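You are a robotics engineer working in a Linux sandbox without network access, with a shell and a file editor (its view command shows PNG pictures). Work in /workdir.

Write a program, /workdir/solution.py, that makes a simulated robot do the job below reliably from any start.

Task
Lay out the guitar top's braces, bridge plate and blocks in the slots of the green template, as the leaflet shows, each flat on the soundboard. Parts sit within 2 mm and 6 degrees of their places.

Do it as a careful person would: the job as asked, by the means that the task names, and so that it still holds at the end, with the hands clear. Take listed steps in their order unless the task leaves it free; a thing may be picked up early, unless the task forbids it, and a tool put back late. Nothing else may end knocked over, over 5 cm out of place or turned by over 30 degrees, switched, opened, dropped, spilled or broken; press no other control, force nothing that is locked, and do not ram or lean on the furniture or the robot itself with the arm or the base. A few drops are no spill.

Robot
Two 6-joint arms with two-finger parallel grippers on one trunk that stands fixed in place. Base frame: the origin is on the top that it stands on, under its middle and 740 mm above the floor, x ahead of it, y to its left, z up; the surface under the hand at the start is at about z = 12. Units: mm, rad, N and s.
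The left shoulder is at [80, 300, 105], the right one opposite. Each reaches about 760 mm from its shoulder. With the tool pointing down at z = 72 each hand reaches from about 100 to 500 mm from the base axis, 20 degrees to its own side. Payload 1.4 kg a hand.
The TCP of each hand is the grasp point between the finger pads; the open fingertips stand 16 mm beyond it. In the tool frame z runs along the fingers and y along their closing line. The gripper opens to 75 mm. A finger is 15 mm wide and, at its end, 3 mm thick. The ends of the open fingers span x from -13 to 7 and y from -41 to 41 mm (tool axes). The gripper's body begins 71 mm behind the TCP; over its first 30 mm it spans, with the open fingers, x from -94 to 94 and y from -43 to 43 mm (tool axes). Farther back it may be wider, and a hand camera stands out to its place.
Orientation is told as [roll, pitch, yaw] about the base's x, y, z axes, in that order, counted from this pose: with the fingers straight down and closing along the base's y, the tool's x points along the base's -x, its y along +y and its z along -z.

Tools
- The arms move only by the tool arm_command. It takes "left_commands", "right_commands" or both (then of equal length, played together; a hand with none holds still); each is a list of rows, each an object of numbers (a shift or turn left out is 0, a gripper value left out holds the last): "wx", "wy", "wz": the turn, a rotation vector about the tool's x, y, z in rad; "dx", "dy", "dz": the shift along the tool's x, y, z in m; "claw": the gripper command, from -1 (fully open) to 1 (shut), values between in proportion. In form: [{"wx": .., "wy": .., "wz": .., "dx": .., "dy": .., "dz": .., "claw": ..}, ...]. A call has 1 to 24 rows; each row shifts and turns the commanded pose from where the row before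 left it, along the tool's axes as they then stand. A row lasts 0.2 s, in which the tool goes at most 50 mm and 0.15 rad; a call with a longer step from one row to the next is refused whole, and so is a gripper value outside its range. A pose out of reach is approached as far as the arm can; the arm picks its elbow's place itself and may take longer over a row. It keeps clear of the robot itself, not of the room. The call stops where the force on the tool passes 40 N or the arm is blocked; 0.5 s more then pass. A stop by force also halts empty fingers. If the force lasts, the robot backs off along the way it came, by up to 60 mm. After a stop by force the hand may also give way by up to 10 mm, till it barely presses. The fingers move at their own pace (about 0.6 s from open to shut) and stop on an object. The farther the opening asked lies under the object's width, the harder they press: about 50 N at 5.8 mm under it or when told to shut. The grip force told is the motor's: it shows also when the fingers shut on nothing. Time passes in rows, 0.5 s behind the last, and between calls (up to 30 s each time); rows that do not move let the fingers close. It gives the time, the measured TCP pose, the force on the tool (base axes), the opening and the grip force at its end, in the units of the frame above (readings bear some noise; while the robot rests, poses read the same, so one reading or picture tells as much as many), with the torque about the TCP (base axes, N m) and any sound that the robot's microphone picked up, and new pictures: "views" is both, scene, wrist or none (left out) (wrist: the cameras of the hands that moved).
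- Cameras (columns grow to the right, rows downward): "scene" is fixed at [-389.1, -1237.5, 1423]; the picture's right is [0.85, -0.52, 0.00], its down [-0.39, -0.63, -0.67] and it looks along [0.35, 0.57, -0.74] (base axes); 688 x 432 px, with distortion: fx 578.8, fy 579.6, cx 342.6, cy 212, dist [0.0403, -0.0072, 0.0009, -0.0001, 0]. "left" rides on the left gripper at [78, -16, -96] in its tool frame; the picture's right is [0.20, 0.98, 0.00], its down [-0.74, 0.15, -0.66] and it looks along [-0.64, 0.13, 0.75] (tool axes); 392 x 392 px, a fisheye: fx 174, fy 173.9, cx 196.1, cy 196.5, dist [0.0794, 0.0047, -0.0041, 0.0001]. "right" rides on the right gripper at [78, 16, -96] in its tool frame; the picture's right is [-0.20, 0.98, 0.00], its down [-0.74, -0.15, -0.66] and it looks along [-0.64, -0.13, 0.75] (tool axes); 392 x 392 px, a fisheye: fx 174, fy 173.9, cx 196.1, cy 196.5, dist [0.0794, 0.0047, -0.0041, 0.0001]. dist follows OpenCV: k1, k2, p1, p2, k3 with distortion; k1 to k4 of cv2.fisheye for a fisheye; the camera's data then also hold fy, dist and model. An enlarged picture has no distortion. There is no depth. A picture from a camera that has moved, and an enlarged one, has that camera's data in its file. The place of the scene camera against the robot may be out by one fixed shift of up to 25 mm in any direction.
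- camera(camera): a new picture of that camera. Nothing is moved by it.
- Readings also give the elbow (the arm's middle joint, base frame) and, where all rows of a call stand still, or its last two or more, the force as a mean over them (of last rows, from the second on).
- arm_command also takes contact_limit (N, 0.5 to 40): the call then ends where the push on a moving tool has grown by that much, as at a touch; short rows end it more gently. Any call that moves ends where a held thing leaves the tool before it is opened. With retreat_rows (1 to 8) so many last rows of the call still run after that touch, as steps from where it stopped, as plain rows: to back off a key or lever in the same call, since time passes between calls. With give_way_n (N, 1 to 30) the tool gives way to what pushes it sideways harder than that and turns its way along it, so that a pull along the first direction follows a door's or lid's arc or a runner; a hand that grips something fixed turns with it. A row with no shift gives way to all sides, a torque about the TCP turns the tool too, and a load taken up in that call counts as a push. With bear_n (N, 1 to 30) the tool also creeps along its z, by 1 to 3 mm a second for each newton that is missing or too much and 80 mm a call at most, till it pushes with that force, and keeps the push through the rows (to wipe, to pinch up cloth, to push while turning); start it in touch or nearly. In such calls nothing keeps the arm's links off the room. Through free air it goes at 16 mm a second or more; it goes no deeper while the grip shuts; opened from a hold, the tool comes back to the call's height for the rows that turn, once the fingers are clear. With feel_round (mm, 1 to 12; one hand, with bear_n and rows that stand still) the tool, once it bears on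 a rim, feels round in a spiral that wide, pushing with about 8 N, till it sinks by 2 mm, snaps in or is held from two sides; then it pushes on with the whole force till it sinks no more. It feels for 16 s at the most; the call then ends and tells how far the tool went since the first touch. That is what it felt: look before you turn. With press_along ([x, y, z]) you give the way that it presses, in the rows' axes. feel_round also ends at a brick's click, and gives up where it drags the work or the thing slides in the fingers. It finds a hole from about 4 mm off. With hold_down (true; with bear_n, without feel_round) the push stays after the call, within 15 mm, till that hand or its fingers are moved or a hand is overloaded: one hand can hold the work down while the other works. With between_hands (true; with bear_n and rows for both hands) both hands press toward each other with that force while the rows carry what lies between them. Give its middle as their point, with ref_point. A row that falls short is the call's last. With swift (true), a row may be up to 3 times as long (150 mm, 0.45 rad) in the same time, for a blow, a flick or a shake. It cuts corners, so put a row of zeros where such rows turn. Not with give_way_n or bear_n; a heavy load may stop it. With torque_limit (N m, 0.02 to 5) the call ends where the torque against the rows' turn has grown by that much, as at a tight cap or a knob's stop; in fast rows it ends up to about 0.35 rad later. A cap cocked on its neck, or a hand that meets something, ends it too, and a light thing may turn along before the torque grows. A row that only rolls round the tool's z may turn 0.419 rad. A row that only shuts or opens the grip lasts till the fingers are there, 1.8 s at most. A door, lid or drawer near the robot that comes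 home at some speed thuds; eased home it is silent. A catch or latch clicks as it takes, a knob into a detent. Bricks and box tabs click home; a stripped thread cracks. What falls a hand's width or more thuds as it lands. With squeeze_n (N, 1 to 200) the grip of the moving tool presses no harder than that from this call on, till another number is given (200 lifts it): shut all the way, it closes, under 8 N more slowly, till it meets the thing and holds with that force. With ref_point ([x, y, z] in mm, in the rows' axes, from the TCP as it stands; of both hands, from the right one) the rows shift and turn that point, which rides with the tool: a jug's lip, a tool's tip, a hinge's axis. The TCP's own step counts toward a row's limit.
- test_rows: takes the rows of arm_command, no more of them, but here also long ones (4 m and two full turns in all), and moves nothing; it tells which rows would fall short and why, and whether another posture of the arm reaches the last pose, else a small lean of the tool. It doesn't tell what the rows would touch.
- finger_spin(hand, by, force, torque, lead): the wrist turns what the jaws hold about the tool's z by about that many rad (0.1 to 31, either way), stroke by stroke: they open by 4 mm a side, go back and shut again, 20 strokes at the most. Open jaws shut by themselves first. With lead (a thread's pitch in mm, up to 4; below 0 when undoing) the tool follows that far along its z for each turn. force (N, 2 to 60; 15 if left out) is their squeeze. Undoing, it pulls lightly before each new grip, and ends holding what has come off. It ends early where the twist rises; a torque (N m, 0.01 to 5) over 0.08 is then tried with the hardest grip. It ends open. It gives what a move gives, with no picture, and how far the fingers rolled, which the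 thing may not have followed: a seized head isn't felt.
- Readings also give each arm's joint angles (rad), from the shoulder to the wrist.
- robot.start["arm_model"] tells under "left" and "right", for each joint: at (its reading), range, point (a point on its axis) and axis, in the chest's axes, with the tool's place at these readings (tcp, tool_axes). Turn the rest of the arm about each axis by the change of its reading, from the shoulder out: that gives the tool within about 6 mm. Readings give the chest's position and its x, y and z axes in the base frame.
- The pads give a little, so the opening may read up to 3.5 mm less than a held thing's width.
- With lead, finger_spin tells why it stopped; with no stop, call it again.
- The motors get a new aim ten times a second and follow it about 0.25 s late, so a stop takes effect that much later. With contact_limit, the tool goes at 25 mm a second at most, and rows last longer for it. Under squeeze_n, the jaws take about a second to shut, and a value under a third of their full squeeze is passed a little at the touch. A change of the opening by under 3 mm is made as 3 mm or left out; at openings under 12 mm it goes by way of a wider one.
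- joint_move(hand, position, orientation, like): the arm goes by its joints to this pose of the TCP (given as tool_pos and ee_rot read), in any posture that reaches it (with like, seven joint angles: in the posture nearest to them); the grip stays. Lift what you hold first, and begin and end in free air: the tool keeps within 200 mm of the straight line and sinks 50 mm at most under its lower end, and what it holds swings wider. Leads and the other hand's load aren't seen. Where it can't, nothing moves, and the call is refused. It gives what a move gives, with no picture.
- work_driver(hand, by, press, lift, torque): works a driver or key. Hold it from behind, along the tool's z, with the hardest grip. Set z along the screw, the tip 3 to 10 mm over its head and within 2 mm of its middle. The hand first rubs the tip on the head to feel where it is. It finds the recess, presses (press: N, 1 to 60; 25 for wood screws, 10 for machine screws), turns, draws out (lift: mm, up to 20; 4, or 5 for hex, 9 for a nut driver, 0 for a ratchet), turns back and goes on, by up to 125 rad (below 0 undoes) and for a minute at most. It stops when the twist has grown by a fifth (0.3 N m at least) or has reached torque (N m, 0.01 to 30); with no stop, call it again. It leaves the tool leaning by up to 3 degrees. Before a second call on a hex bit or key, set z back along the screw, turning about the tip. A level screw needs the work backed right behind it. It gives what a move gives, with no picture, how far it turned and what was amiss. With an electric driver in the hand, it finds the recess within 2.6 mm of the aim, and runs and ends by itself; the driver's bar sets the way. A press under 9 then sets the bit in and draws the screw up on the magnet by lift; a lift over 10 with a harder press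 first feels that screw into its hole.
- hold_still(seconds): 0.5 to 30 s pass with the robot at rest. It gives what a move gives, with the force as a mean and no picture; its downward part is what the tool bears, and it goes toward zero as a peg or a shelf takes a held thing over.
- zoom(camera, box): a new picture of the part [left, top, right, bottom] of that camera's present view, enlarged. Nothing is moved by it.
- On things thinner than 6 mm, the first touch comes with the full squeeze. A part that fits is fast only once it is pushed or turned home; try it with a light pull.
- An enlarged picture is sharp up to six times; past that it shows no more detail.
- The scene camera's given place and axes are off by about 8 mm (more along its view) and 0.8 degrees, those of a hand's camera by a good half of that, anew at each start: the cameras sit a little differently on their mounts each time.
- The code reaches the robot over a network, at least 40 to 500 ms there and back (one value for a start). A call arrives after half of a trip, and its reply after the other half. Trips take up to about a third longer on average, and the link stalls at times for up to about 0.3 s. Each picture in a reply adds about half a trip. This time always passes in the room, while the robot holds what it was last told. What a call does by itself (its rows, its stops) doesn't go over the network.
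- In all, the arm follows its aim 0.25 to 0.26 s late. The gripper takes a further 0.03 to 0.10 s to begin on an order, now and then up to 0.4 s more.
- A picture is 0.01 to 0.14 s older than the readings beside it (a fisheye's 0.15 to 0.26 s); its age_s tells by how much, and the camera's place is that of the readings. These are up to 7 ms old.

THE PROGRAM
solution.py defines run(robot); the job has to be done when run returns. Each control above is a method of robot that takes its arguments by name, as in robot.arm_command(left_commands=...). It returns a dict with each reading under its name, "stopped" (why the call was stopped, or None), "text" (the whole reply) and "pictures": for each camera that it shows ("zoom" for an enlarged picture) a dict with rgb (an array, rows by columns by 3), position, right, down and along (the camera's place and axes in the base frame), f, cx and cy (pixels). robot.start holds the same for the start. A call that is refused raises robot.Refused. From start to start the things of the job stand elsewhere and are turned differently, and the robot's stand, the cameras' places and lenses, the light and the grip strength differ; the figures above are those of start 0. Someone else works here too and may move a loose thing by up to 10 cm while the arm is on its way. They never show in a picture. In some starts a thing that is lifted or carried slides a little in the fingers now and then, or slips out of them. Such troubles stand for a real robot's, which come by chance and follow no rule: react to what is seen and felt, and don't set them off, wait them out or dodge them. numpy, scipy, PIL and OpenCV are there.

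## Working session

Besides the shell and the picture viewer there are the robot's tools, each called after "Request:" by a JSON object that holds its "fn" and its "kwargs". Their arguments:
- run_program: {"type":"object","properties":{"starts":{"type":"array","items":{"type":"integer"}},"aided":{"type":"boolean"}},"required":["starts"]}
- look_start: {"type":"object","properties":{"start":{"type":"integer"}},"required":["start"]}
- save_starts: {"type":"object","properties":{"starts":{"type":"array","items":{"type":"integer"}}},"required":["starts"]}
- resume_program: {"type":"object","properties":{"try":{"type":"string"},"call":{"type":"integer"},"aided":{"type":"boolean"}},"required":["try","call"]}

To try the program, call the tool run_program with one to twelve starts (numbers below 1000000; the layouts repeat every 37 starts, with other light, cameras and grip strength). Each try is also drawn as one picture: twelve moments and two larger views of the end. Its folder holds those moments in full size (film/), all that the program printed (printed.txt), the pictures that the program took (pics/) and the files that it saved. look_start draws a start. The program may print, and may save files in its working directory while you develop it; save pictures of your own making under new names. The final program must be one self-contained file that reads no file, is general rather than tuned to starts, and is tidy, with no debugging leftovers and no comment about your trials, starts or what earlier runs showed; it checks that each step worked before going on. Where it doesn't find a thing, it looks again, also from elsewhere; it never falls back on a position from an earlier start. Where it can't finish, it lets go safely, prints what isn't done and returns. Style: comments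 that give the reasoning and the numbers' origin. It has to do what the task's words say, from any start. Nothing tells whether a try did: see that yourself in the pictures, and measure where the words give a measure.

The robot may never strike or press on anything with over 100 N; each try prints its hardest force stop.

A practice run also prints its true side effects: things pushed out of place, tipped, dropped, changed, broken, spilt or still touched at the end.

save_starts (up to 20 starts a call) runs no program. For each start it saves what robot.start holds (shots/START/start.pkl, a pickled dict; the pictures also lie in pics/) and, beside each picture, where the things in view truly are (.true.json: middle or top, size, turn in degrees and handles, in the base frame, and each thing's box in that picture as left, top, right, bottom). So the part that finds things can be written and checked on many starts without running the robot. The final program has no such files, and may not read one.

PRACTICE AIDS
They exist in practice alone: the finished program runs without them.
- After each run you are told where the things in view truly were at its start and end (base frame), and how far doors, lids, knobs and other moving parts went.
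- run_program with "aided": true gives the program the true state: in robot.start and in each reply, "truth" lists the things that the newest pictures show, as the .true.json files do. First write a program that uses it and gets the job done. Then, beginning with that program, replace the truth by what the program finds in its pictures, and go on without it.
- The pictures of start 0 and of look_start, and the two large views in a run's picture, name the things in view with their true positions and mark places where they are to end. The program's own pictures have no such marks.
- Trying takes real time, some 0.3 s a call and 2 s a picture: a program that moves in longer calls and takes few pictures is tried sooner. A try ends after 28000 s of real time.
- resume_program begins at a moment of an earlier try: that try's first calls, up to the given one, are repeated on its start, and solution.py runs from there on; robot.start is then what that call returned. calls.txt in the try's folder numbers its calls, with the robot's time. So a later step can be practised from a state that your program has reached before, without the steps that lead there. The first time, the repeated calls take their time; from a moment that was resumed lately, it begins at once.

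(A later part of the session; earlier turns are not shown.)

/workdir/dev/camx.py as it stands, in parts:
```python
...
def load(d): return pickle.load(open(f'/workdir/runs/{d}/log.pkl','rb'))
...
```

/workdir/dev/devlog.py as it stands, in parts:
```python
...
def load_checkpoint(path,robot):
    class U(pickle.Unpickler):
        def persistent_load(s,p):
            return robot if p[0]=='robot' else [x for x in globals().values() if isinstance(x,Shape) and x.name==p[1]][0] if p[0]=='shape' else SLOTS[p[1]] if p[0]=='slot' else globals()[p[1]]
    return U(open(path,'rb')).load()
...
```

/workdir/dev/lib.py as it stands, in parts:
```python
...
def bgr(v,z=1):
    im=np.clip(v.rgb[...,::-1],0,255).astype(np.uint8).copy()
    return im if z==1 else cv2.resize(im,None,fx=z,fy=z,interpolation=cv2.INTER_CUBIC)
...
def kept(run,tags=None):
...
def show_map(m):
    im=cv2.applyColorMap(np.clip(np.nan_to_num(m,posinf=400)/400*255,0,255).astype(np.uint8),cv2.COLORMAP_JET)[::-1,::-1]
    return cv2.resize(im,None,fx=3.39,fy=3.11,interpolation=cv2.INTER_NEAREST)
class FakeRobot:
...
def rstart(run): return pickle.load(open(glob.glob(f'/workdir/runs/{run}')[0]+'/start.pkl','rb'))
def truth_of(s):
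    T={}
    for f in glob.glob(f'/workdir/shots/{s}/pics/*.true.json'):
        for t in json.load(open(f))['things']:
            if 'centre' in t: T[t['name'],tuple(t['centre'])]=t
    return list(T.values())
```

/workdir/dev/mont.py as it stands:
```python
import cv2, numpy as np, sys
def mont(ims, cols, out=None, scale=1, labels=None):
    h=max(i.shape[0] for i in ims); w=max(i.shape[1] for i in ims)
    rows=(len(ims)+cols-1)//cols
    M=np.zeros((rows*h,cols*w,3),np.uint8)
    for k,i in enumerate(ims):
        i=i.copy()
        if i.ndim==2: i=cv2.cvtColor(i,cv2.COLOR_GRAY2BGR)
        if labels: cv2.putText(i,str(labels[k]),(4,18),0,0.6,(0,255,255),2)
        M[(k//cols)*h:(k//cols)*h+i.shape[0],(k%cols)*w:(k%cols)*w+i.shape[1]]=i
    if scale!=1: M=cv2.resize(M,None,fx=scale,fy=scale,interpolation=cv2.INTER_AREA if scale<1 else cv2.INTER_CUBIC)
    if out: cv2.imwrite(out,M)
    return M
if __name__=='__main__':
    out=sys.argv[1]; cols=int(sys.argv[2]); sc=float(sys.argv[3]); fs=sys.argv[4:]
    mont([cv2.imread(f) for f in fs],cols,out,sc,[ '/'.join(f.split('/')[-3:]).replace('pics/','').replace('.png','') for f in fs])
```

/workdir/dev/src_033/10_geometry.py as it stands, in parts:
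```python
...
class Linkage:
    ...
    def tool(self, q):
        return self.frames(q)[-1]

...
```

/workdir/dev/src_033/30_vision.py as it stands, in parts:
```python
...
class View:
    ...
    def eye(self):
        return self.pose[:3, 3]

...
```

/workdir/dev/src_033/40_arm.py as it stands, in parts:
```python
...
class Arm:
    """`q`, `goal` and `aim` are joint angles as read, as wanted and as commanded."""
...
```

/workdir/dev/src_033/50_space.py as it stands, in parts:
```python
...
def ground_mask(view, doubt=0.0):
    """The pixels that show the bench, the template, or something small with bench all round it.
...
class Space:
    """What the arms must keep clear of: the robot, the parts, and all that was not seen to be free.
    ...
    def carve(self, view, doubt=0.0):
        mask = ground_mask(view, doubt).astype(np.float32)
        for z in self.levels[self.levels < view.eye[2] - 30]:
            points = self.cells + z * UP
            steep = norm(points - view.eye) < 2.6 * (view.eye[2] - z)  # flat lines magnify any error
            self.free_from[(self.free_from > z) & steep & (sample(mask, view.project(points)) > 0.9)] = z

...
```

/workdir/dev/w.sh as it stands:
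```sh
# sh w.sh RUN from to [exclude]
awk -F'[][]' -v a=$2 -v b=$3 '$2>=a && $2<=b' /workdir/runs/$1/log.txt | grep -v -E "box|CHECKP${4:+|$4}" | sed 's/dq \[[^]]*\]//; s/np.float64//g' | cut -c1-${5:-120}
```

```bash
cd /workdir && cat src/80_job.py src/35_parts.py
```

```text
# ----------------------------------------------------------------------------------------------
# The job
# ----------------------------------------------------------------------------------------------

Way = collections.namedtuple("Way", "arm grasps seat")  # the grasps with which an arm can seat a part
Carry = collections.namedtuple("Carry", "cost arm grasp goal", defaults=(np.inf, None, None, None))


def cheapest(carries):
    return min(carries, key=lambda carry: carry.cost, default=Carry())


def thinned(grasps, count):
    """About so many of the grasps: all of the best, and ever fewer of the worse."""
    return grasps[np.unique(np.geomspace(1, len(grasps), count).round().astype(int)) - 1] if len(grasps) > count else grasps


def next_stance(stance):
    """The stance to bring a part into: upright, or first onto its side if it is upside down."""
    return next(other for other in stance.shape.stances if other.up @ stance.up >= 0)


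class Job(Handler):
    RELAY_COST = 3.0  # of laying a part down and taking it anew, in the units of a grasp's cost
    DETOUR_COST = 100.0  # of doing so where it cannot yet be seated from

    def ways_to_seat(self, part, slot):
        ways = []
        for arm, seat in itertools.product(self.arms, slot.seats):
            pose, grasps = self.template_pose @ seat, grasps_of(part.shape.stances[0], True)
            grasps = grasps[self.can_put(arm, part, pose, grasps)]
            leads = np.mean([self.can_lead(arm, part, pose, grasps.grip, lead) for lead in part.shape.leads], 0)
            grasps.cost += 2 * (1 - leads) + 4 * np.maximum(0.4 - arm.linkage.room(arm.solve(pose @ grasps.tool)), 0)
            if leads.any():
                ways.append(Way(arm, best_first(grasps[leads > 0]), seat))
        return ways

    def holds(self, part):
        """Pairs of an arm and grasps with which it can take a part from where it lies."""
        holds = []
        for arm, stance in itertools.product(self.arms, part.stances):
            grasps = grasps_of(stance, False)
            grasps = grasps[arm.linkage.room(arm.solve(part.pose @ grasps.tool)) > 0.05]
            grasps = best_first(np.concatenate([grasps[grasps.square], thinned(grasps[~grasps.square], 3000)]))
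            holds.append((arm, grasps[self.can_take(arm, part, part.pose, grasps)]))
        return [(arm, grasps) for arm, grasps in holds if len(grasps)]

    def free_spots(self, part, rest):
        """Poses for a part that rests like this on bare bench, and a cost for how tight it is there."""
        space, cells = self.space, self.space.cells
        vacated = (part.lowest < 4 and not part.served) & (part.shape.distance(place(inverse(part.pose), cells + 3 * UP)) < 18)
        room = np.minimum.reduce([distance_transform_edt(space.bare | vacated, space.CELL) - space.CELL / 2,
                                  space.distance_to_board(cells), space.distance_to_parts(cells, part), space.distance_to_base(cells)])
        reach = np.min([norm(cells - arm.linkage.foot) for arm in self.arms], 0)
        handy = (170 < reach) & (reach < 560) & (norm(cells) > 175) & (cells[..., 0] > 20)  # and not close to the robot's body
        middles = cells[(room > 15) & handy]
        yaws = np.radians(np.arange(0, 360, 10)) + self.random.uniform(0, 1, (len(middles), 1))
        spots = flat_pose(middles[:, :1], middles[:, 1:2], 0, yaws).reshape(-1, 4, 4) @ rest
        margins = space.look_up(room, place_each(spots, part.shape.outline)).min(1)
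        chosen = self.random.permutation(np.flatnonzero(margins > 12))[:2000]
        return spots[chosen], (np.maximum(30 - margins[chosen], 0) / 10) ** 2

    def best_grasps(self, check, arm, part, spots, grasps):
        """For each spot, the cost of the best grasp that passes a check (infinite if none does), and that grasp."""
        grasps = thinned(grasps, 40)
        reached = arm.linkage.room(arm.solve(lifted(part.shape, spots)[:, None] @ inverse(grasps.grip))) > 0.15
        costs, best = np.full(len(spots), np.inf), np.zeros(len(spots), int)
        for _ in range(3):
            rows = np.flatnonzero(reached.any(1) & (costs == np.inf))
            best[rows] = reached[rows].argmax(1)
            reached[rows, best[rows]] = False
            costs[rows] = np.where(check(arm, part, spots[rows], grasps[best[rows]]), grasps.cost[best[rows]], np.inf)
        return costs, grasps[best]

    def plan_relay(self, part, holds, stance, ways):
        """Where to lay a part in a stance so that it can be seated from there, or at least lies nearer to both arms."""
        # A hand cannot swing a low part through a full right angle, but gravity does the last 14 degrees.
        short = 0.25 * (not part.shape.tall) * stance.pose[:3, :3] @ holds[0][1][0].stance.up
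        rest = aligning(UP + short, UP) @ stance.pose
        rest = shift(z=-lowest(part.shape, rest)) @ rest
        spots, costs = self.free_spots(part, rest)
        settled = spots @ inverse(rest) @ stance.pose
        onward = [self.best_grasps(self.can_take, way.arm, part, settled, way.grasps)[0] for way in ways if stance.upright]
        detour = self.DETOUR_COST + np.max([norm(spots[:, :3, 3] - arm.linkage.foot) for arm in self.arms], 0) / 20
        costs += np.min([detour, *onward], 0) + norm(spots[:, :3, 3] - part.middle) / 500 + self.RELAY_COST
        carries = []
        for arm, grasps in holds:
            balls = hand_balls(grasps[0].stance.width)
            grasps = grasps[(place_each(rest @ inverse(grasps.grip), balls[:, :3])[..., 2] - balls[:, 3]).min(1) > -2.5]
            if len(grasps):
                carries += [Carry(cost + extra / 2, arm, grasp, spot) for cost, spot, extra, grasp
                            in zip(costs, spots, *self.best_grasps(self.can_put, arm, part, spots, grasps)) if extra < np.inf]
        return cheapest(carries)

    def is_free(self, part, spot):
        """Look whether a spot is still bare."""
        covered = self.space.bare & (part.shape.distance(place(inverse(spot), self.space.cells)) < 5)
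        self.take_in(self.look_with_either(place(spot, part.shape.corners), 230).look())
        return self.space.bare[covered].all()

    def relay(self, part, holds, stance, ways, limit=np.inf):
        """Move a part to a better place on the bench, if that can be done at a cost under the limit."""
        for _ in range(8):
            carry = self.plan_relay(part, holds, stance, ways)
            if carry.cost >= limit:
                break
            log('plan relay', part.shape.name, limit, carry.cost, carry.arm.side, carry.grasp.square, carry.grasp.cost, carry.grasp.pitch, carry.grasp.stance.width, pp(carry.goal))  #DEV
            if self.is_free(part, carry.goal):
                self.pick(carry.arm, part, carry.grasp)
                self.lay_down(carry.arm, carry.goal)
                return True
        return False

    def put_away(self, arm, ways=()):
        """Lay the held part down wherever there is room."""
        held = np.rec.array([(np.eye(4), arm.grip, arm.stance, 0, 0, 0, False, 0)], GRASP)
        carry = self.plan_relay(arm.part, [(arm, held)], arm.stance, ways)
        if carry.arm is None:
            raise Setback(f"no room to lay the {arm.part.shape.name} down")
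        self.lay_down(arm, carry.goal)

    def plan_handover(self, part, giver, grasps):
        """How the other hand can take a bar from the giver, across the next side: a carry and that hand's grasp.

        The bar is held out half way round, so that each hand leans 45 degrees to its own side.
        """
        taker, count, stance = self.other(giver), 20000, next_stance(grasps[0].stance)
        gives, takes = (self.random.choice(each[each.square], count).view(np.recarray) for each in (grasps, grasps_of(stance, False)))
        middles = self.random.uniform((180, -150, 75, 0), (450, 150, 120, 2 * np.pi), (count, 4))
        poses = flat_pose(*middles.T) @ aligning(stance.up + grasps[0].stance.up, UP)
        giving, taking = (poses @ each.tool for each in (gives, takes))
        apart = (place_each(giving, giver.linkage.wrist_in_tool[None]) - place_each(taking, taker.linkage.wrist_in_tool[None]))[:, 0, 1]
        spacing = abs(gives.tool[:, 0, 3] - takes.tool[:, 0, 3])
        costs = gives.cost + takes.cost - abs(apart) / 100 - np.minimum(spacing, 60) / 10
        rows = np.flatnonzero((apart * np.sign(giver.linkage.foot[1]) > 200) & (spacing > 40))
        rows = rows[self.can_put(giver, part, poses[rows], gives[rows]) & self.can_take(taker, part, poses[rows], takes[rows])]
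        return [(Carry(costs[row], giver, gives[row], poses[row]), takes[row]) for row in rows]

    def hand_over(self, part, holds, ways):
        """Turn a toppled bar that is too long to be taken by its ends, if both hands can get at it."""
        plans = [plan for arm, grasps in holds if grasps.square.any() for plan in self.plan_handover(part, arm, grasps)]
        if plans:
            carry, grasp = min(plans, key=lambda plan: plan[0].cost)
            log('plan handover', part.shape.name, len(plans), carry.cost, carry.arm.side, pp(carry.grasp.tool), pp(grasp.tool), pp(carry.goal))  #DEV
            self.pick(carry.arm, part, carry.grasp)
            self.travel(carry.arm, carry.arm.solve(carry.goal @ inverse(carry.arm.grip)))
            self.pick(self.other(carry.arm), part, grasp)
            self.put_away(self.other(carry.arm), ways)
        return bool(plans)

    def advance(self, part, slot):
        """Carry a part once: to its slot if that can be done, else to a better place. Tells whether it was the slot."""
        ways, stance = self.ways_to_seat(part, slot), part.stances[0]
        if not ways:
            raise Setback(f"no hand gets to the slot of the {part.shape.name}")
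        direct = cheapest(Carry(grasp.cost, arm, grasp, seat) for arm, grasps, seat in ways if stance.upright and not part.served
                          for grasp in grasps[self.can_take(arm, part, part.pose, grasps)][:1])
        holds = self.holds(part) if direct.cost > self.RELAY_COST + 1 else []
        if holds and self.relay(part, holds, next_stance(stance), ways, direct.cost):
            return False
        if holds and not stance.upright and (self.hand_over(part, holds, ways) or self.relay(part, holds, stance, ways)):
            return False
        if direct.arm is None:
            self.draw_nearer(part)
            return False
        log('plan direct', part.shape.name, direct.cost, direct.arm.side, pp(direct.grasp.grip))  #DEV
        self.pick(direct.arm, part, direct.grasp)
        self.seat_part(direct.arm, direct.goal)
        return True

    def free_hands(self):
        """Lift the empty hands, and lay down what is still held; where there is no room, just under the hand."""
        for arm in sorted(self.arms, key=lambda arm: arm.part is not None):
            for attempt in range(6):
                with contextlib.suppress(Setback):
                    if arm.part is not None and attempt < 4:
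                        arm.lift(lifted(arm.part.shape, arm.part.pose) @ inverse(arm.grip))
                        self.put_away(arm)
                    elif arm.part is not None:
                        arm.lower(shift(z=LOW_THINGS - arm.part.lowest) @ arm.tool, LOW_THINGS + 10)
                        self.let_go(arm)
                    elif arm.tool[2, 3] < 130:
                        self.let_go(arm)
                    break

    def loose(self, slot):
        """The nearest known part that would fit a slot and sits in none."""
        seat = self.template_pose @ slot.seat
        return min((part for part in self.parts if part.shape is slot.shape and part.slot is None),
                   key=lambda part: norm(seat[:3, 3] - part.middle), default=None)

    def find(self, slot, lost=None):
        """A part for a slot. If none is known, search: round where one was lost, then the whole bench afresh."""
        for radius in (130, 2000):
            if self.loose(slot) is None:
                if lost is not None or radius > 130:
                    self.doubt(lost.middle if lost else self.template_pose[:3, 3], radius)
                self.search([slot.shape], lost.middle if lost else None)
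        return self.loose(slot)

    def fill(self, slot):
        """Get a part into a slot, starting afresh from what is seen after each setback."""
        part, setbacks = None, 0
        for _ in range(14):
            part = self.find(slot, part)
            if part is None or setbacks > 5:
                return
            log('=====', SLOTS.index(slot), slot.shape.name, pp(part.pose))  #DEV
            self.arms[0].send([self.arms[0].aim]); checkpoint(self)  #DEV
            try:
                if not self.sits(part, slot) and not self.advance(part, slot):
                    continue
            except Setback:
                log('SETBACK', sys.exc_info()[1])  #DEV
                setbacks += 1
                self.free_hands()
            if norm((part.middle - self.nearest_seat(part, slot)[:3, 3])[:2]) < 20:
                self.inspect(part, slot)
            else:
                self.lose(part)
            if part.slot is slot:
                return

    def open_slots(self):
        return [slot for slot in SLOTS if all(part.slot is not slot for part in self.parts)]

    def work(self):
        """Fill the slots in the leaflet's order, check them all, and go over what is amiss again."""
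        self.begin()
        self.search(SHAPES)
        compare(self.parts)  #DEV
        for _ in range(3):
            for slot in self.open_slots():
                if slot.shape is not UPPER_CROSS or all(other.shape is not LOWER_CROSS for other in self.open_slots()):
                    self.fill(slot)
            log('===== check')  #DEV
            for part in sorted((part for part in self.parts if part.slot), key=lambda part: part.slot.seat[0, 3]):
                if part.shape is not LOWER_CROSS:  # the upper one cannot sit unless this does
                    self.inspect(part, part.slot)
            if not self.open_slots():
                break

    def withdraw(self):
        for arm in self.arms * 2:
            with contextlib.suppress(Setback):
                self.park(arm)


def run(robot):
    job = Job(robot)
    job = restore(robot)[0] or job  #DEV
    try:
        job.work()
    except Setback as setback:
        print(f"Stopped: {setback}.")
    job.withdraw()
    left = [slot.shape.name for slot in job.open_slots()]
    print(f"Not in their slots: {', '.join(left)}." if left else "All parts sit in their slots.")


# ----------------------------------------------------------------------------------------------
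# Seeing the wooden parts
# ----------------------------------------------------------------------------------------------

BLEACHED = 235  # in strong light pale wood is this bright and loses its colour


def tint(rgb):
    """A hue that neither shade nor the bench's grain changes: pale wood lies some 0.07 over the
    bench's, red wood 0.15 or more under it, the template far over it."""
    return np.log(rgb + 5) @ np.array([-0.65, 1, -0.35], np.float32)


def warmth(rgb):
    """About 0.3 on the bench and on pale wood, 0 on grey things."""
    return np.log(rgb + 5) @ np.array([1, 0, -1], np.float32)


def wood_masks(view):
    """How much each pixel looks like pale wood, red wood and bare bench (0 to 1)."""
    rgb = cv2.GaussianBlur(view.rgb, (0, 0), 0.8 if view.lens else 1.3)
    hue, warm, clear = tint(rgb), warmth(rgb), view.clear_pixels(2)
    bench = clear & (warm > 0.15) & (abs(hue + 0.035) < 0.055)
    usual_hue, usual_warmth = (np.median(hue[bench]), np.median(warm[bench])) if bench.mean() > 0.1 else (-0.04, 0.3)
    hue, grey = hue - usual_hue, (warm < usual_warmth - 0.17) & (rgb[..., 1] < BLEACHED)
    pale = np.clip((hue - 0.02) / 0.03, 0, 1) * ~grey * (greenness(rgb) < 0.05)
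    red = np.clip((-hue - 0.05) / 0.05, 0, 1)
    return {"pale": (pale * clear).astype(np.float32), "red": (red * clear).astype(np.float32),
            "bench": ((1 - pale) * (1 - red) * (clear & ~grey & (hue < 0.05))).astype(np.float32)}


class Silhouette:
    """The outline of a part, less what the given solids hide."""

    def __init__(self, shape, solids=()):
        self.shape, self.solids = shape, solids

    def edges(self, view, pose):
        points, ways, outward = self.shape.contour(place(inverse(pose), view.eye))
        use = view.shows(place(pose, points), self.solids)
        return points[use], ways[use], outward[use]

    def judge(self, profiles, inner, outer):
        change = slope_of(profiles)
        slope = np.hypot(change.mean(-1), 3 * (change[..., 1] - change[..., 0]))
        step = tint(inner) - tint(outer)
        if self.shape.wood == "red":
            return slope, (tint(inner) - warmth(inner) / 5 < -0.14) & (step < -0.05)
        wooden = (abs(tint(inner) - 0.05) < 0.085) & ((warmth(inner) > 0.03) | (inner[..., 1] > BLEACHED)) & (slope > 0.6)
        apart = (step > 0.025) | (step < -0.08) | (warmth(inner) - warmth(outer) > 0.12)
        return slope, wooden * np.where(apart, 1, 0.15 * (outer[..., 1] < 0.8 * inner[..., 1]))

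    def match(self, view, mask, poses, reach, every=1):
        """For each pose, the share of the outline that has wood `reach` mm inside and none outside."""
        use, outward = self.shape.rim(place_each(inverse(poses), view.eye[None])[:, 0])
        use, outward, points = use[:, ::every], outward[:, ::every], self.shape.edge_points[::every]
        inner, outer = (sample(mask, view.project(place_each(poses, points + way * outward))) for way in (-reach, reach))
        return (use * inner * (1 - outer)).sum(1) / use.sum(1)

    def search(self, view, mask, poses, spread, random):
        """Improve the best of the poses by ever smaller random steps."""
        for scale, reach in ((1, 3), (0.5, 2.5), (0.25, 1.5), (0.12, 1), (0, 0.7)):
            pixels_per_mm = view.focal[0] / norm(poses[0, :3, 3] - view.eye)
            soft = cv2.GaussianBlur(mask, (0, 0), 0.6 * reach * pixels_per_mm)
            best = poses[np.argsort(-self.match(view, soft, poses, reach, 2))[:5]]
            poses = np.array([*best, *(pose @ from_twist(twist) for pose in best
                                       for twist in random.normal(size=(30, 6)) * spread * scale)])
        return poses[0]


class Patch:
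    """A patch of wood colour in a view, laid out on the level of what lies on the floor there."""

    def __init__(self, view, wood, pixels, floor):
        self.wood, self.eye, self.floor = wood, view.eye, floor
        self.points = view.on_level(pixels[::len(pixels) // 400 + 1], floor + (7 if wood == "pale" else 20))
        self.middle = self.points.mean(0)
        self.distance = norm(self.middle - self.eye)
        self.area = len(pixels) * (self.distance / view.focal[0]) ** 2

    def gap(self, other):
        """How far most of this patch lies from another of the same wood."""
        return np.median(norm(self.points[::4, None] - other.points[::4]).min(1)) if self.wood == other.wood else np.inf

    def ends(self, random):
        """The ends of its longest straight stretch: two parts that touch make one patch."""
        a, b = self.points[random.integers(len(self.points), size=(2, 80))]
        near = norm(np.cross(self.points[:, None] - a, unit(b - a))) < (11 if self.wood == "pale" else 40)
        points = self.points[near[:, (near.sum(0) * (norm(b - a) > 5)).argmax()]]
        way = np.linalg.svd(points - points.mean(0), full_matrices=False)[2][0]
        along = (points - points.mean(0)) @ way
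        return points.mean(0) + np.outer([along.min(), along.max()], way)


def patches_in(view, wood, where, floors):
    """The patches in a mask that are of a size to be a part. `floors` has the floor's height for each pixel."""
    count, labels, stats, _ = cv2.connectedComponentsWithStats(where.astype(np.uint8))
    patches = [Patch(view, wood, np.argwhere(labels == label)[:, ::-1], floors[labels == label].mean())
               for label in range(1, count) if stats[label, cv2.CC_STAT_AREA] >= 8]
    return [patch for patch in patches if (120 if wood == "pale" else 500) < patch.area < 25000]


def usual_rests(shape):
    """How a part mostly lies: as a rotation, a height over the floor, and a doubt of that height, of roll and of pitch."""
    if shape.thin:
        doubt = (2, 0.4, 0.02) if shape is FLAT_BRACE else (2, 0.005, 0.005)  # the brace may lean on its stand
        return [(np.eye(4), lift, doubt) for lift in (0, STAND_HEIGHT)]
    return [(stance.pose @ shift(*shape.middle), 0, (2, 0.005, 0.005)) for stance in shape.stances
            if stance.up.sum() > 0 and stance is shape.stances_at(stance.pose)[0]]


def odd_rests(shape):
    """The same for a part that has fallen across or against other things."""
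    if shape.tall:
        return [(rotation, 5, (4, 0.25, 0.25)) for rotation, _, _ in usual_rests(shape) * 3]
    return [(turn(0, roll), 5, (4, 0.25, 10 / shape.length)) for roll in np.radians([0, 0, 30, 60, 90, 90, 120, 150, 180])]


def recognise(view, mask, patch, shapes, solids, random):
    """Which of the shapes may make a patch in an enlarged view: pairs of a shape and its fit, best first."""
    a, b = patch.ends(random)
    shapes = [shape for shape in shapes if shape.wood == patch.wood
              and (shape.wood == "red" or abs(norm(b - a) - shape.length) < 12 + 0.1 * shape.length + patch.floor)]
    count, found = 300, []
    for rests in (usual_rests, odd_rests):
        for shape in shapes:
            outline = Silhouette(shape, solids)
            for rotation, lift, (sway, roll, pitch) in rests(shape):
                rotation = frame(rotation[:3, :3], (0, 0, 0))
                yaws = np.arctan2(*(b - a)[1::-1]) + np.pi * np.arange(count) + random.normal(0, 4 / shape.length, count)
                if shape.tall:
                    yaws = random.uniform(0, np.pi, count)
                heights = random.normal(patch.floor + lift + abs(rotation[2, :3]) @ shape.size / 2, sway, (count, 1))
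                middles = view.eye + ((a + b) / 2 - view.eye) * (view.eye[2] - heights) / (view.eye[2] - a[2])
                poses = (flat_pose(*random.normal(middles, (3, 3, 0)).T, yaws) @ turn(1, random.normal(0, pitch, count))
                         @ turn(0, random.normal(0, roll, count)) @ rotation @ shift(*-shape.middle))
                spread = (np.array([(2.5, 2.5, sway), (roll / 2, pitch / 2, 4 / shape.length)]) @ abs(rotation[:3, :3])).ravel()
                start = outline.search(view, mask, poses, spread, random)
                fit = fit_edges(outline, [view], start, (4, 2, 1.2, 0.8, 0.5), 2 * spread + 0.005)
                if fit.count > 20:
                    found.append((shape, fit))
        found.sort(key=lambda entry: entry[1].error + 0.45 * (1 - abs(entry[1].pose[2, 2])))  # upright is likelier
        if found and found[0][1].share > 0.8:
            break
    log('recognise', patch.wood, patch.middle.round(), round(norm(b - a)), [(s.name, round(float(f.error), 2), round(float(f.share), 2), pp(f.pose)[2:5].tolist()) for s, f in found[:3]])  #DEV
    keep('recognise', view, patch.points, patch.wood, [(s, f.pose) for s, f in found[:1]], mask.astype(np.float16), patch.floor, solids)  #DEV
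    return [(shape, fit) for shape, fit in found if fit.share > 0.55]


def notch_signs(view, pose):
    """How much a cross brace's look changes where a notch may be: (top, foot) by (at -x, at +x)."""
    side = np.sign(place(inverse(pose), view.eye)[1]) * LOWER_CROSS.width / 2
    steps = np.arange(-14, 14.1, 0.5)
    signs = np.zeros((2, 2))
    top = [(y, LOWER_CROSS.height) for y in (-2, 0, 2)] if pose[2, 2] > 0.7 else [(side, z) for z in (10, 11.5, 13)]
    for row, lines in enumerate((top, [(side, z) for z in (3, 4.5, 6)])):
        for column, x in enumerate((NOTCH_X, -NOTCH_X)):
            rgb = sample(view.rgb, view.project(place(pose, [[(x + step, y, z) for step in steps] for y, z in lines]))).mean(0)
            looks = gaussian_filter1d(np.c_[np.log(rgb[:, 1] + 5), 3 * tint(rgb)], 2, axis=0)
            change = norm(looks - np.median(looks[abs(steps) > 8], 0))
            signs[row, column] = np.percentile(change[abs(steps) < 6], 75) - change[abs(steps) > 8].mean()
    return signs
```

```bash
cd /workdir && sh dev/w.sh 033_start34 250 275 "glide" 260; sed -n 258,266p runs/033_start34/calls.txt | cut -c1-300; cat dev/lib.py
```

```text
[260] recognise pale [418. 331. 7.] 104 []
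[261] stop the hand is far from its aim
[262] STOPPED stopped in row 6 (left hand): the force on the tool passed its limit at 46 N (the readings are from after the stop); the commanded pose is now the measured one
[262] stop stopped in row 6 (left hand): the force on the tool passed its limit at 46 N (the readings are from after the stop); the commanded pose is now the measured one
[262] REFUSED row 1 steps farther than a row can; nothing moved
[263] stop the hand is far from its aim
[264] STOPPED stopped in row 6 (left hand): the force on the tool passed its limit at 40 N (the readings are from after the stop); the commanded pose is now the measured one
[264] stop stopped in row 6 (left hand): the force on the tool passed its limit at 40 N (the readings are from after the stop); the commanded pose is now the measured one
[264] REFUSED row 1 steps farther than a row can; nothing moved
[275] FOUND lower cross brace [-10. 3. 1.] 0 [-0.2 0.3]
[275] FOUND end block [-13. 3. -0.] -1 [-0.1 0.2]
[275] FOUND transverse bar [-11. 3. 0.] 179 [-0. -0.2]
[275] FOUND flat brace [-11. 2. -1.] -1 [-0.8 -3.7]
[275] FOUND long finger brace [-15. 3. 1.] 180 [-0. -0.]
[275] FOUND short finger brace [-13. 3. -1.] 0 [-0.8 0.2]
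[275] FOUND neck block [-12. 4. -2.] -1 [-0.1 0. ]
[275] FOUND long tone bar [-37. 47. 4.] 11 [14.1 -2.5]
[275] FOUND long finger brace [-13. -1. 4.] 0 [-0.2 -0.1]
[275] FOUND short tone bar [-47. 248. 3.] 22 [-6.1 4.3]
[275] FOUND bridge plate [-11. 0. 3.] 0 [-0.6 0.7]
[275] FOUND short finger brace [-12. -1. 4.] 0 [0.4 -0.1]
[275] ===== 0 flat brace [207.9 93.4 5.5 -0.8 -3.7 1.8]
258 634.0 s arm_command
259 634.2 s camera
260 634.9 s zoom
261 641.4 s arm_command
262 643.1 s arm_command
263 645.6 s arm_command
264 648.0 s arm_command
265 651.8 s arm_command
266 652.0 s camera
import glob,pickle,sys,json,time
sys.path.insert(0,'/workdir/dev')
for f in sorted(glob.glob('/workdir/src/*.py')):
    exec(compile(open(f).read(),f,'exec'))
from mont import mont
np.set_printoptions(suppress=True,linewidth=170,precision=2)
def start(s): return pickle.load(open(f'/workdir/shots/{s}/start.pkl','rb'))
def bgr(v,z=1):
    im=np.clip(v.rgb[...,::-1],0,255).astype(np.uint8).copy()
    return im if z==1 else cv2.resize(im,None,fx=z,fy=z,interpolation=cv2.INTER_CUBIC)
def dots(im,px,col,z=1,r=0):
    for p in px:
        if np.isfinite(p).all() and abs(p).max()<1e4: cv2.circle(im,((p+.5)*z-.5).round().astype(int),r,col,-1)
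def show_fit(target,v,pose,reach=1,z=2,im=None):
    im=bgr(v,z) if im is None else im
    P,n,px,sc=find_edges(target,v,pose,reach); u=v.project(place(pose,P)); ok=abs(dot(u-px,n))<3.5*np.hypot(.15,.1*sc)
    dots(im,u[ok],(255,0,0),z,1); dots(im,u[~ok],(0,0,255),z,1); dots(im,px[~ok],(0,255,255),z,0); return im
exec(open('/workdir/dev/devlog.py').read())
def log(*a): print(*[round(float(x),2) if isinstance(x,(float,np.floating)) else x for x in a])
def keep(*a): pass
def kept(run,tags=None):
    d=glob.glob(f'/workdir/runs/{run}')[0]; out=[]
    def fat(x):
        if isinstance(x,list): return [fat(y) for y in x]
        if isinstance(x,dict) and 'view' in x:
            v=View.__new__(View); v.__dict__.update(x['view']); v.rgb=cv2.imread(f"{d}/my/{v.number}.png")[...,::-1].astype(np.float32); return v
        if isinstance(x,dict) and 'shape' in x: return [s for s in SHAPES+[SPACER] if s.name==x['shape']][0]
        if isinstance(x,dict) and 'fit' in x: f=Fit(None); f.__dict__.update(x['fit']); return f
        return x
    with open(d+'/kept.pkl','rb') as f:
        while True:
            try: tag,n,a=pickle.load(f)
            except EOFError: break
            if tags is None or (tags(tag,n) if callable(tags) else tag in tags): out.append((tag,n,*fat(a)))
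    return out
def show_map(m):
    im=cv2.applyColorMap(np.clip(np.nan_to_num(m,posinf=400)/400*255,0,255).astype(np.uint8),cv2.COLORMAP_JET)[::-1,::-1]
    return cv2.resize(im,None,fx=3.39,fy=3.11,interpolation=cv2.INTER_NEAREST)
class FakeRobot:
    class Refused(Exception): pass
    def __init__(s,st): s.start=st
def rstart(run): return pickle.load(open(glob.glob(f'/workdir/runs/{run}')[0]+'/start.pkl','rb'))
def truth_of(s):
    T={}
    for f in glob.glob(f'/workdir/shots/{s}/pics/*.true.json'):
        for t in json.load(open(f))['things']:
            if 'centre' in t: T[t['name'],tuple(t['centre'])]=t
    return list(T.values())
```

```bash
cd /workdir && cat dev/devlog.py | head -120; grep -n -i -E "leaflet" runs/033_start34/*.txt | cut -c1-400 | head; ls runs/033_start34; cat > dev/t40.py <<'E'
from lib import *
run=sys.argv[1]; a,b=map(int,sys.argv[2:4])
st=rstart(run); R=FakeRobot(st); arms={s:Arm(R,s) for s in('left','right')}
for tag,n,side,aim,cmd,q,aims,F,text in kept(run,lambda t,n:t=='send' and a<=n<=b):
    L=arms[side].linkage
    print(n,side,len(aims),'from',L.tool(aim)[:3,3].round(),'to',L.tool(cmd)[:3,3].round(),'got',L.tool(q)[:3,3].round(),'F',F)
    print('    q',q,'cmd',cmd)
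E
cd dev && python t40.py 033_start34 255 266
```

```text
import pickle,time,traceback,copy,os,sys,json
np.set_printoptions(suppress=True,linewidth=200,precision=2)
class DEV: refused=0; limit=9000; calls=0; pics=0; truth={}; kept=[]; t0=time.time(); f=None; reply=None; clock=0; job=None
def tw(p): return to_twist(p)*[1,1,1,57.3,57.3,57.3]
def pp(p): return np.r_[p[:3,3],Rotation.from_matrix(p[:3,:3]).as_euler('xyz',degrees=True)].round(1)
def log(*a):
    if DEV.f is None: DEV.f=open('log.txt','w')
    print(f'[{DEV.calls}]',*[round(float(x),2) if isinstance(x,(float,np.floating)) else ' '.join(str(x).split()).replace('[ ','[') for x in a],file=DEV.f,flush=True)
def keep(tag,*a):
    def slim(x):
        if isinstance(x,(list,tuple)): return [slim(y) for y in x]
        if isinstance(x,View): return {'view':{k:v for k,v in x.__dict__.items() if k in('size','focal','centre','lens','dist','pose','gripper','side','q','opening','tool','number')}}
        if isinstance(x,Shape): return {'shape':x.name}
        if isinstance(x,Fit): return {'fit':x.__dict__}
        return x
    with open('kept.pkl','ab') as f: pickle.dump((tag,DEV.calls,slim(a)),f)
class Spy:
    def __init__(s,robot):
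        s.r=robot; s.start=robot.start; s.Refused=robot.Refused; s.see(robot.start)
    def see(s,r):
        DEV.reply=r; DEV.clock=r.get('clock',DEV.clock)
        for n,p in (r.get('pictures') or {}).items(): p['number']=f'{DEV.calls:03d}_{n}'; DEV.pics+=1; os.makedirs('my',exist_ok=True); cv2.imwrite('my/'+p['number']+'.png',p['rgb'][...,::-1])
        t=r.get('truth')
        if t:
            t=t if isinstance(t,list) else t.get('things',[])
            DEV.last_truth=t
    def __getattr__(s,name):
        def call(**kw):
            if time.time()-DEV.t0>DEV.limit or os.path.exists('/workdir/STOP'): raise RuntimeError('real time is up')
            try: r=getattr(s.r,name)(**kw)
            except s.Refused as e:
                DEV.refused+=1; log('REFUSED',str(e)[:300])
                if DEV.refused>30: raise RuntimeError('too many refusals')
                raise
            DEV.calls+=1; s.see(r)
            if r.get('stopped'): log('STOPPED',r['stopped'][:200])
            if 'sound' in r.get('text','').lower() or 'heard' in r.get('text','').lower(): log('SOUND',[l for l in r['text'].splitlines() if 'sound' in l.lower() or 'heard' in l.lower()])
            return r
        return call
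def dev_wrap(fn):
    def wrapped(robot):
        DEV.t0=time.time(); c0=time.process_time()
        pickle.dump(robot.start,open('start.pkl','wb'))
        try: fn(Spy(robot))
        except Exception: log(traceback.format_exc()); print(traceback.format_exc()[-900:])
        finally: log('end: pics',DEV.pics,'clock',DEV.clock,'real',time.time()-DEV.t0,'cpu',time.process_time()-c0)
    return wrapped
def true_parts(truth):
    out=[]
    for t in truth:
        for s in SHAPES:
            if s.name==t['name']:
                out.append(Part(s,flat_pose(*t['centre'][:2],max(0,t['centre'][2]-s.height/2),np.radians(t['yaw'])+(np.pi/2 if s.wood=='red' else 0)))); out[-1].truth=t
    return out
def checkpoint(job,**extra):
    class P(pickle.Pickler):
        def persistent_id(s,o):
            if isinstance(o,Spy): return ('robot',)
            if isinstance(o,Shape): return ('shape',o.name)
            if isinstance(o,Slot): return ('slot',SLOTS.index(o))
            if isinstance(o,type) and globals().get(o.__name__) is o and o.__module__==Spy.__module__: return ('class',o.__name__)
    os.makedirs('cp',exist_ok=True)
    with open(f'cp/{DEV.calls}.pkl','wb') as f: P(f).dump((job,extra,DEV.calls,DEV.clock))
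    open('cp/index.txt','a').write(f'{DEV.calls} {DEV.clock} {DEV.reply["left_tool_pos"][0]} {DEV.reply["right_tool_pos"][0]}\n'); log('CHECKPOINT')
def load_checkpoint(path,robot):
    class U(pickle.Unpickler):
        def persistent_load(s,p):
            return robot if p[0]=='robot' else [x for x in globals().values() if isinstance(x,Shape) and x.name==p[1]][0] if p[0]=='shape' else SLOTS[p[1]] if p[0]=='slot' else globals()[p[1]]
    return U(open(path,'rb')).load()
def restore(robot):
    import glob
    st=robot.start
    if st['clock']<1: return None,None
    best=[]
    for f in sorted(glob.glob('/workdir/runs/*/cp/index.txt'))[::-1]:
        for l in open(f):
            n,c,a,b=l.split(); best.append((round(abs(float(c)-st['clock'])/10+abs(float(a)-st['left_tool_pos'][0])+abs(float(b)-st['right_tool_pos'][0]),3),len(best),f.replace('index.txt',n+'.pkl')))
    d,_,path=min(best); job,extra,DEV.calls,_=load_checkpoint(path,robot); log('restored',path,d); job.__class__=Job; return job,extra
def layout_truth():
    import glob,re
    s=int(re.search(r'start(\d+)',os.getcwd()).group(1))%37; T={}
    for f in glob.glob(f'/workdir/shots/{s}/pics/*.true.json'):
        for t in json.load(open(f))['things']:
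            if 'centre' in t: T[t['name'],tuple(t['centre'])]=t
    return true_parts(list(T.values()))
def compare(parts):
    T=layout_truth()
    for p in parts:
        t=min((t for t in T if t.shape is p.shape),key=lambda t:norm(t.middle-p.middle),default=None)
        if t: log('FOUND',p.shape.name,(p.middle-t.middle).round(),round(np.degrees(wrap(yaw_of(p.pose)-yaw_of(t.pose)))),pp(p.pose)[3:5])
def truth_near(part):
    p=min((p for p in true_parts(getattr(DEV,'last_truth',[])) if p.shape is part.shape),key=lambda p:norm(p.middle-part.middle),default=None)
    return p and (p.truth['tilt'],p.truth['foot_top_z'][0]-15,p.truth['foot_top_z'][1]-15-int(part.shape.height))
calls.txt
cp
film
film.png
kept.pkl
log.txt
my
pics
printed.txt
solution.py
start.pkl
255 left 24 from [494. 521. 139.] to [657. 322. 167.] got [656. 318. 167.] F [-8.73  0.55 -2.3 ]
    q [-0.1   0.77  0.59  1.06  0.71  1.27] cmd [-0.1   0.77  0.61  1.03  0.73  1.27]
256 left 1 from [657. 322. 167.] to [657. 322. 167.] got [656. 318. 167.] F [-9.42  0.5  -2.27]
    q [-0.1   0.77  0.6   1.05  0.71  1.27] cmd [-0.1   0.77  0.61  1.03  0.73  1.27]
258 left 13 from [657. 322. 167.] to [426. 427. 123.] got [429. 428. 123.] F [4.74 0.87 1.09]
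    q [0.32 0.17 1.44 1.08 0.19 0.64] cmd [0.32 0.15 1.46 1.08 0.18 0.63]
261 left 24 from [426. 427. 123.] to [651. 466. 127.] got [614. 491. 136.] F [-16.8   1.5  18.2]
    q [ 0.23  0.9   0.37  1.36  0.09 -1.57] cmd [ 0.22  0.92  0.39  1.23 -0.07 -1.62]
262 left 9 from [614. 491. 136.] to [657. 483. 130.] got [611. 494. 137.] F [-10.   -3.    8.9]
    q [ 0.26  0.91  0.33  1.37  0.03 -1.41] cmd [ 0.28  0.92  0.42  1.11 -0.18 -1.34]
263 left 8 from [611. 494. 137.] to [642. 478. 148.] got [611. 495. 135.] F [-12.5    0.74  13.59]
    q [ 0.27  0.86  0.43  1.32 -0.03 -1.53] cmd [ 0.27  0.85  0.46  1.18 -0.15 -1.55]
264 left 14 from [611. 495. 135.] to [443. 748. 136.] got [605. 525. 134.] F [5.3 3.3 6.8]
    q [ 0.4   0.86  0.44  1.31 -0.3  -1.62] cmd [ 0.87  0.68  0.81  1.04 -0.25 -1.87]
265 left 14 from [605. 525. 134.] to [433. 764. 143.] got [430. 763. 137.] F [4.8  6.79 1.67]
    q [ 0.94  0.78  0.62  1.18 -0.4  -1.79] cmd [ 0.94  0.78  0.59  1.19 -0.41 -1.8 ]
```

```bash
cd /workdir/dev && cat ../runs/033_start34/cp/index.txt | head -3; cat > t41.py <<'E'
from lib import *
for t in truth_of(34):
    print(t['name'],t['centre'],t.get('size'),t.get('yaw'))
E
python t41.py; sh w.sh 033_start34 225 260 "glide" 160
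```

```text
276 678.6 107.8 328.3
314 760.7 107.5 200.6
360 840.4 107.1 335.0
lower cross brace [344.0, 6.0, 8.0] [280.0, 8.0, 16.0] -3.0
upper cross brace [226.0, -494.0, 8.0] [280.0, 8.0, 16.0] -177.0
transverse bar [307.0, 44.0, 8.0] [190.0, 12.0, 16.0] 1.0
flat brace [219.0, 91.0, 10.0] [140.0, 15.0, 6.0] 3.0
long tone bar [305.0, -536.0, 7.0] [170.0, 7.0, 14.0] -7.0
short tone bar [188.0, -745.0, 7.0] [130.0, 7.0, 14.0] -18.0
long finger brace [239.0, 206.0, 6.0] [58.0, 7.0, 12.0] -144.0
short finger brace [482.0, 219.0, 6.0] [40.0, 7.0, 12.0] 37.0
long finger brace [260.0, -605.0, 6.0] [58.0, 7.0, 12.0] -79.0
short finger brace [379.0, -687.0, 6.0] [40.0, 7.0, 12.0] 89.0
bridge plate [424.0, -597.0, 10.0] [34.0, 112.0, 4.0] 0.0
neck block [633.0, 14.0, 29.0] [26.0, 56.0, 58.0] 92.0
end block [383.0, 104.0, 33.0] [15.0, 56.0, 66.0] -12.0
pickup cover [429.0, 340.0, 12.0] [95.0, 53.0, 23.0] -95.0
maple spacer [359.0, 285.0, 5.0] [60.0, 5.0, 9.0] -87.0
pole piece [299.0, 315.0, 19.0] [10.0, 9.0, 21.0] -90.0
[239] recognise pale [418. 365. 7.] 57 []
[260] recognise pale [418. 331. 7.] 104 []
```

```bash
cd /workdir/dev && grep -h -o -E '"name": "[^"]*leaflet[^}]*' ../shots/34/pics/*scene.true.json | cut -c1-400; python - <<'E'
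import json,glob
for f in glob.glob('/workdir/shots/34/pics/*scene.true.json'):
    for t in json.load(open(f))['things']:
        if 'centre' not in t: print(t)
E
cat > t42.py <<'E'
from lib import *
run=sys.argv[1]; cp=sys.argv[2]
job=load_checkpoint(f'/workdir/runs/{run}/cp/{cp}.pkl',FakeRobot(None))[0]
m=show_map(job.space.free_from)
ims=[m]+[cv2.imread(f'/workdir/runs/{run}/my/{n}.png') for n in sys.argv[3:]]
h=max(i.shape[0] for i in ims)
cv2.imwrite('/workdir/view/a.png',np.hstack([np.pad(i,((0,h-i.shape[0]),(0,0),(0,0))) for i in ims]))
E
rm -f ../view/a.png; ls ../runs/033_start34/my | grep -E "^(2[3-6]|0[0-9]+_scene)" | tr '\n' ' '; python t42.py 033_start34 276 $(ls ../runs/033_start34/my | grep scene | tail -1 | sed s/.png//)
```

```text
000_scene.png 037_scene.png 232_right.png 234_right.png 238_left.png 239_zoom.png 242_left.png 244_left.png 247_left.png 250_left.png 252_left.png 254_left.png 257_left.png 259_left.png 260_zoom.png 266_left.png 268_left.png 
```

View /workdir/view/a.png

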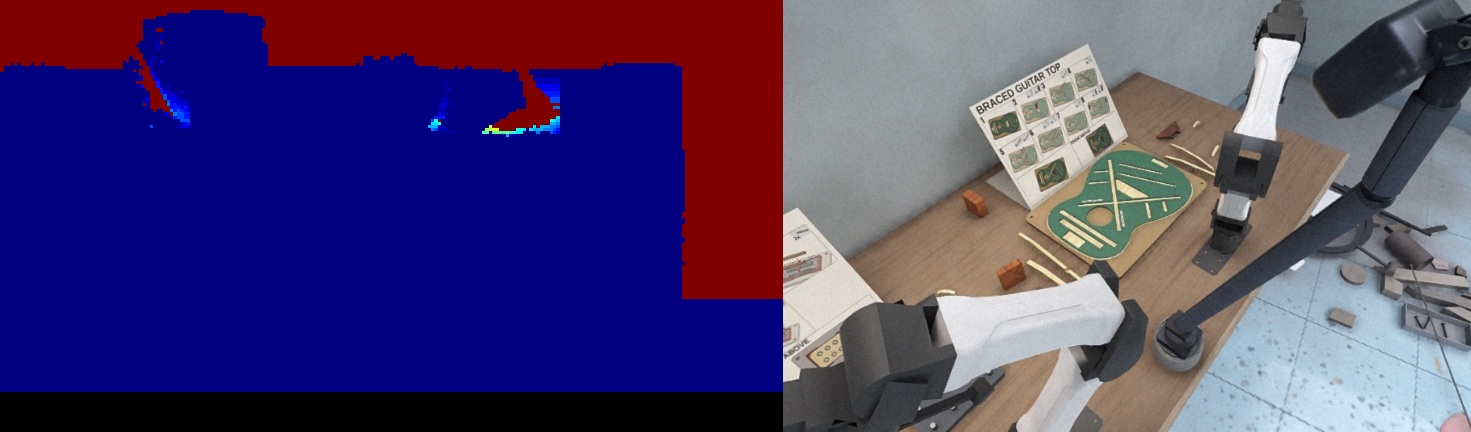

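```bash
cd /workdir/dev && cat > t43.py <<'E'
from lib import *
run=sys.argv[1]
R=FakeRobot(rstart(run)); arms=[Arm(R,s) for s in('left','right')]
sp=Space(arms); ims=[]
for tag,n,v,*_ in kept(run,['take_in']):
    before=sp.free_from.copy(); sp.carve(v)
    X=sp.cells[...,0]
    new=((before>150)&(sp.free_from<60)&(X>600)).sum()
    if new>30:
        print(n,v.number,new,v.eye.round())
        im=bgr(v); m=ground_mask(v); im[cv2.Canny(m.astype(np.uint8)*255,50,100)>0]=(0,0,255); cv2.putText(im,v.number,(5,20),0,.6,(255,0,0),2); ims.append(im)
ims=ims[-12:]
while len(ims)%4: ims.append(ims[0]*0)
cv2.imwrite('/workdir/view/a.png',np.vstack([np.hstack(ims[i:i+4]) for i in range(0,len(ims),4)]))
E
rm -f ../view/a.png; python t43.py 033_start34
```

```text
58 018_left 366 [244. 342. 392.]
58 020_left 213 [232. 227. 392.]
58 022_left 498 [160. 141. 391.]
58 024_left 126 [ 51. 111. 390.]
58 029_right 365 [ 251. -347.  394.]
58 031_right 46 [ 244. -229.  393.]
58 035_right 63 [ 58. -99. 393.]
60 060_left 78 [340. 146. 244.]
74 074_left 52 [272. 178. 218.]
88 088_left 74 [249. 675. 199.]
96 096_left 148 [566. 116. 214.]
121 121_right 68 [ 293. -581.  216.]
153 153_right 51 [ 451. -585.  242.]
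170 170_left 40 [508. 138. 171.]
173 173_left 863 [372. 544. 229.]
182 182_left 100 [359. 796. 180.]
247 247_left 39 [406. 709. 194.]
691 691_left 273 [522. 625. 214.]
694 694_left 290 [564. 457. 223.]
765 765_left 136 [600. 575. 187.]
```

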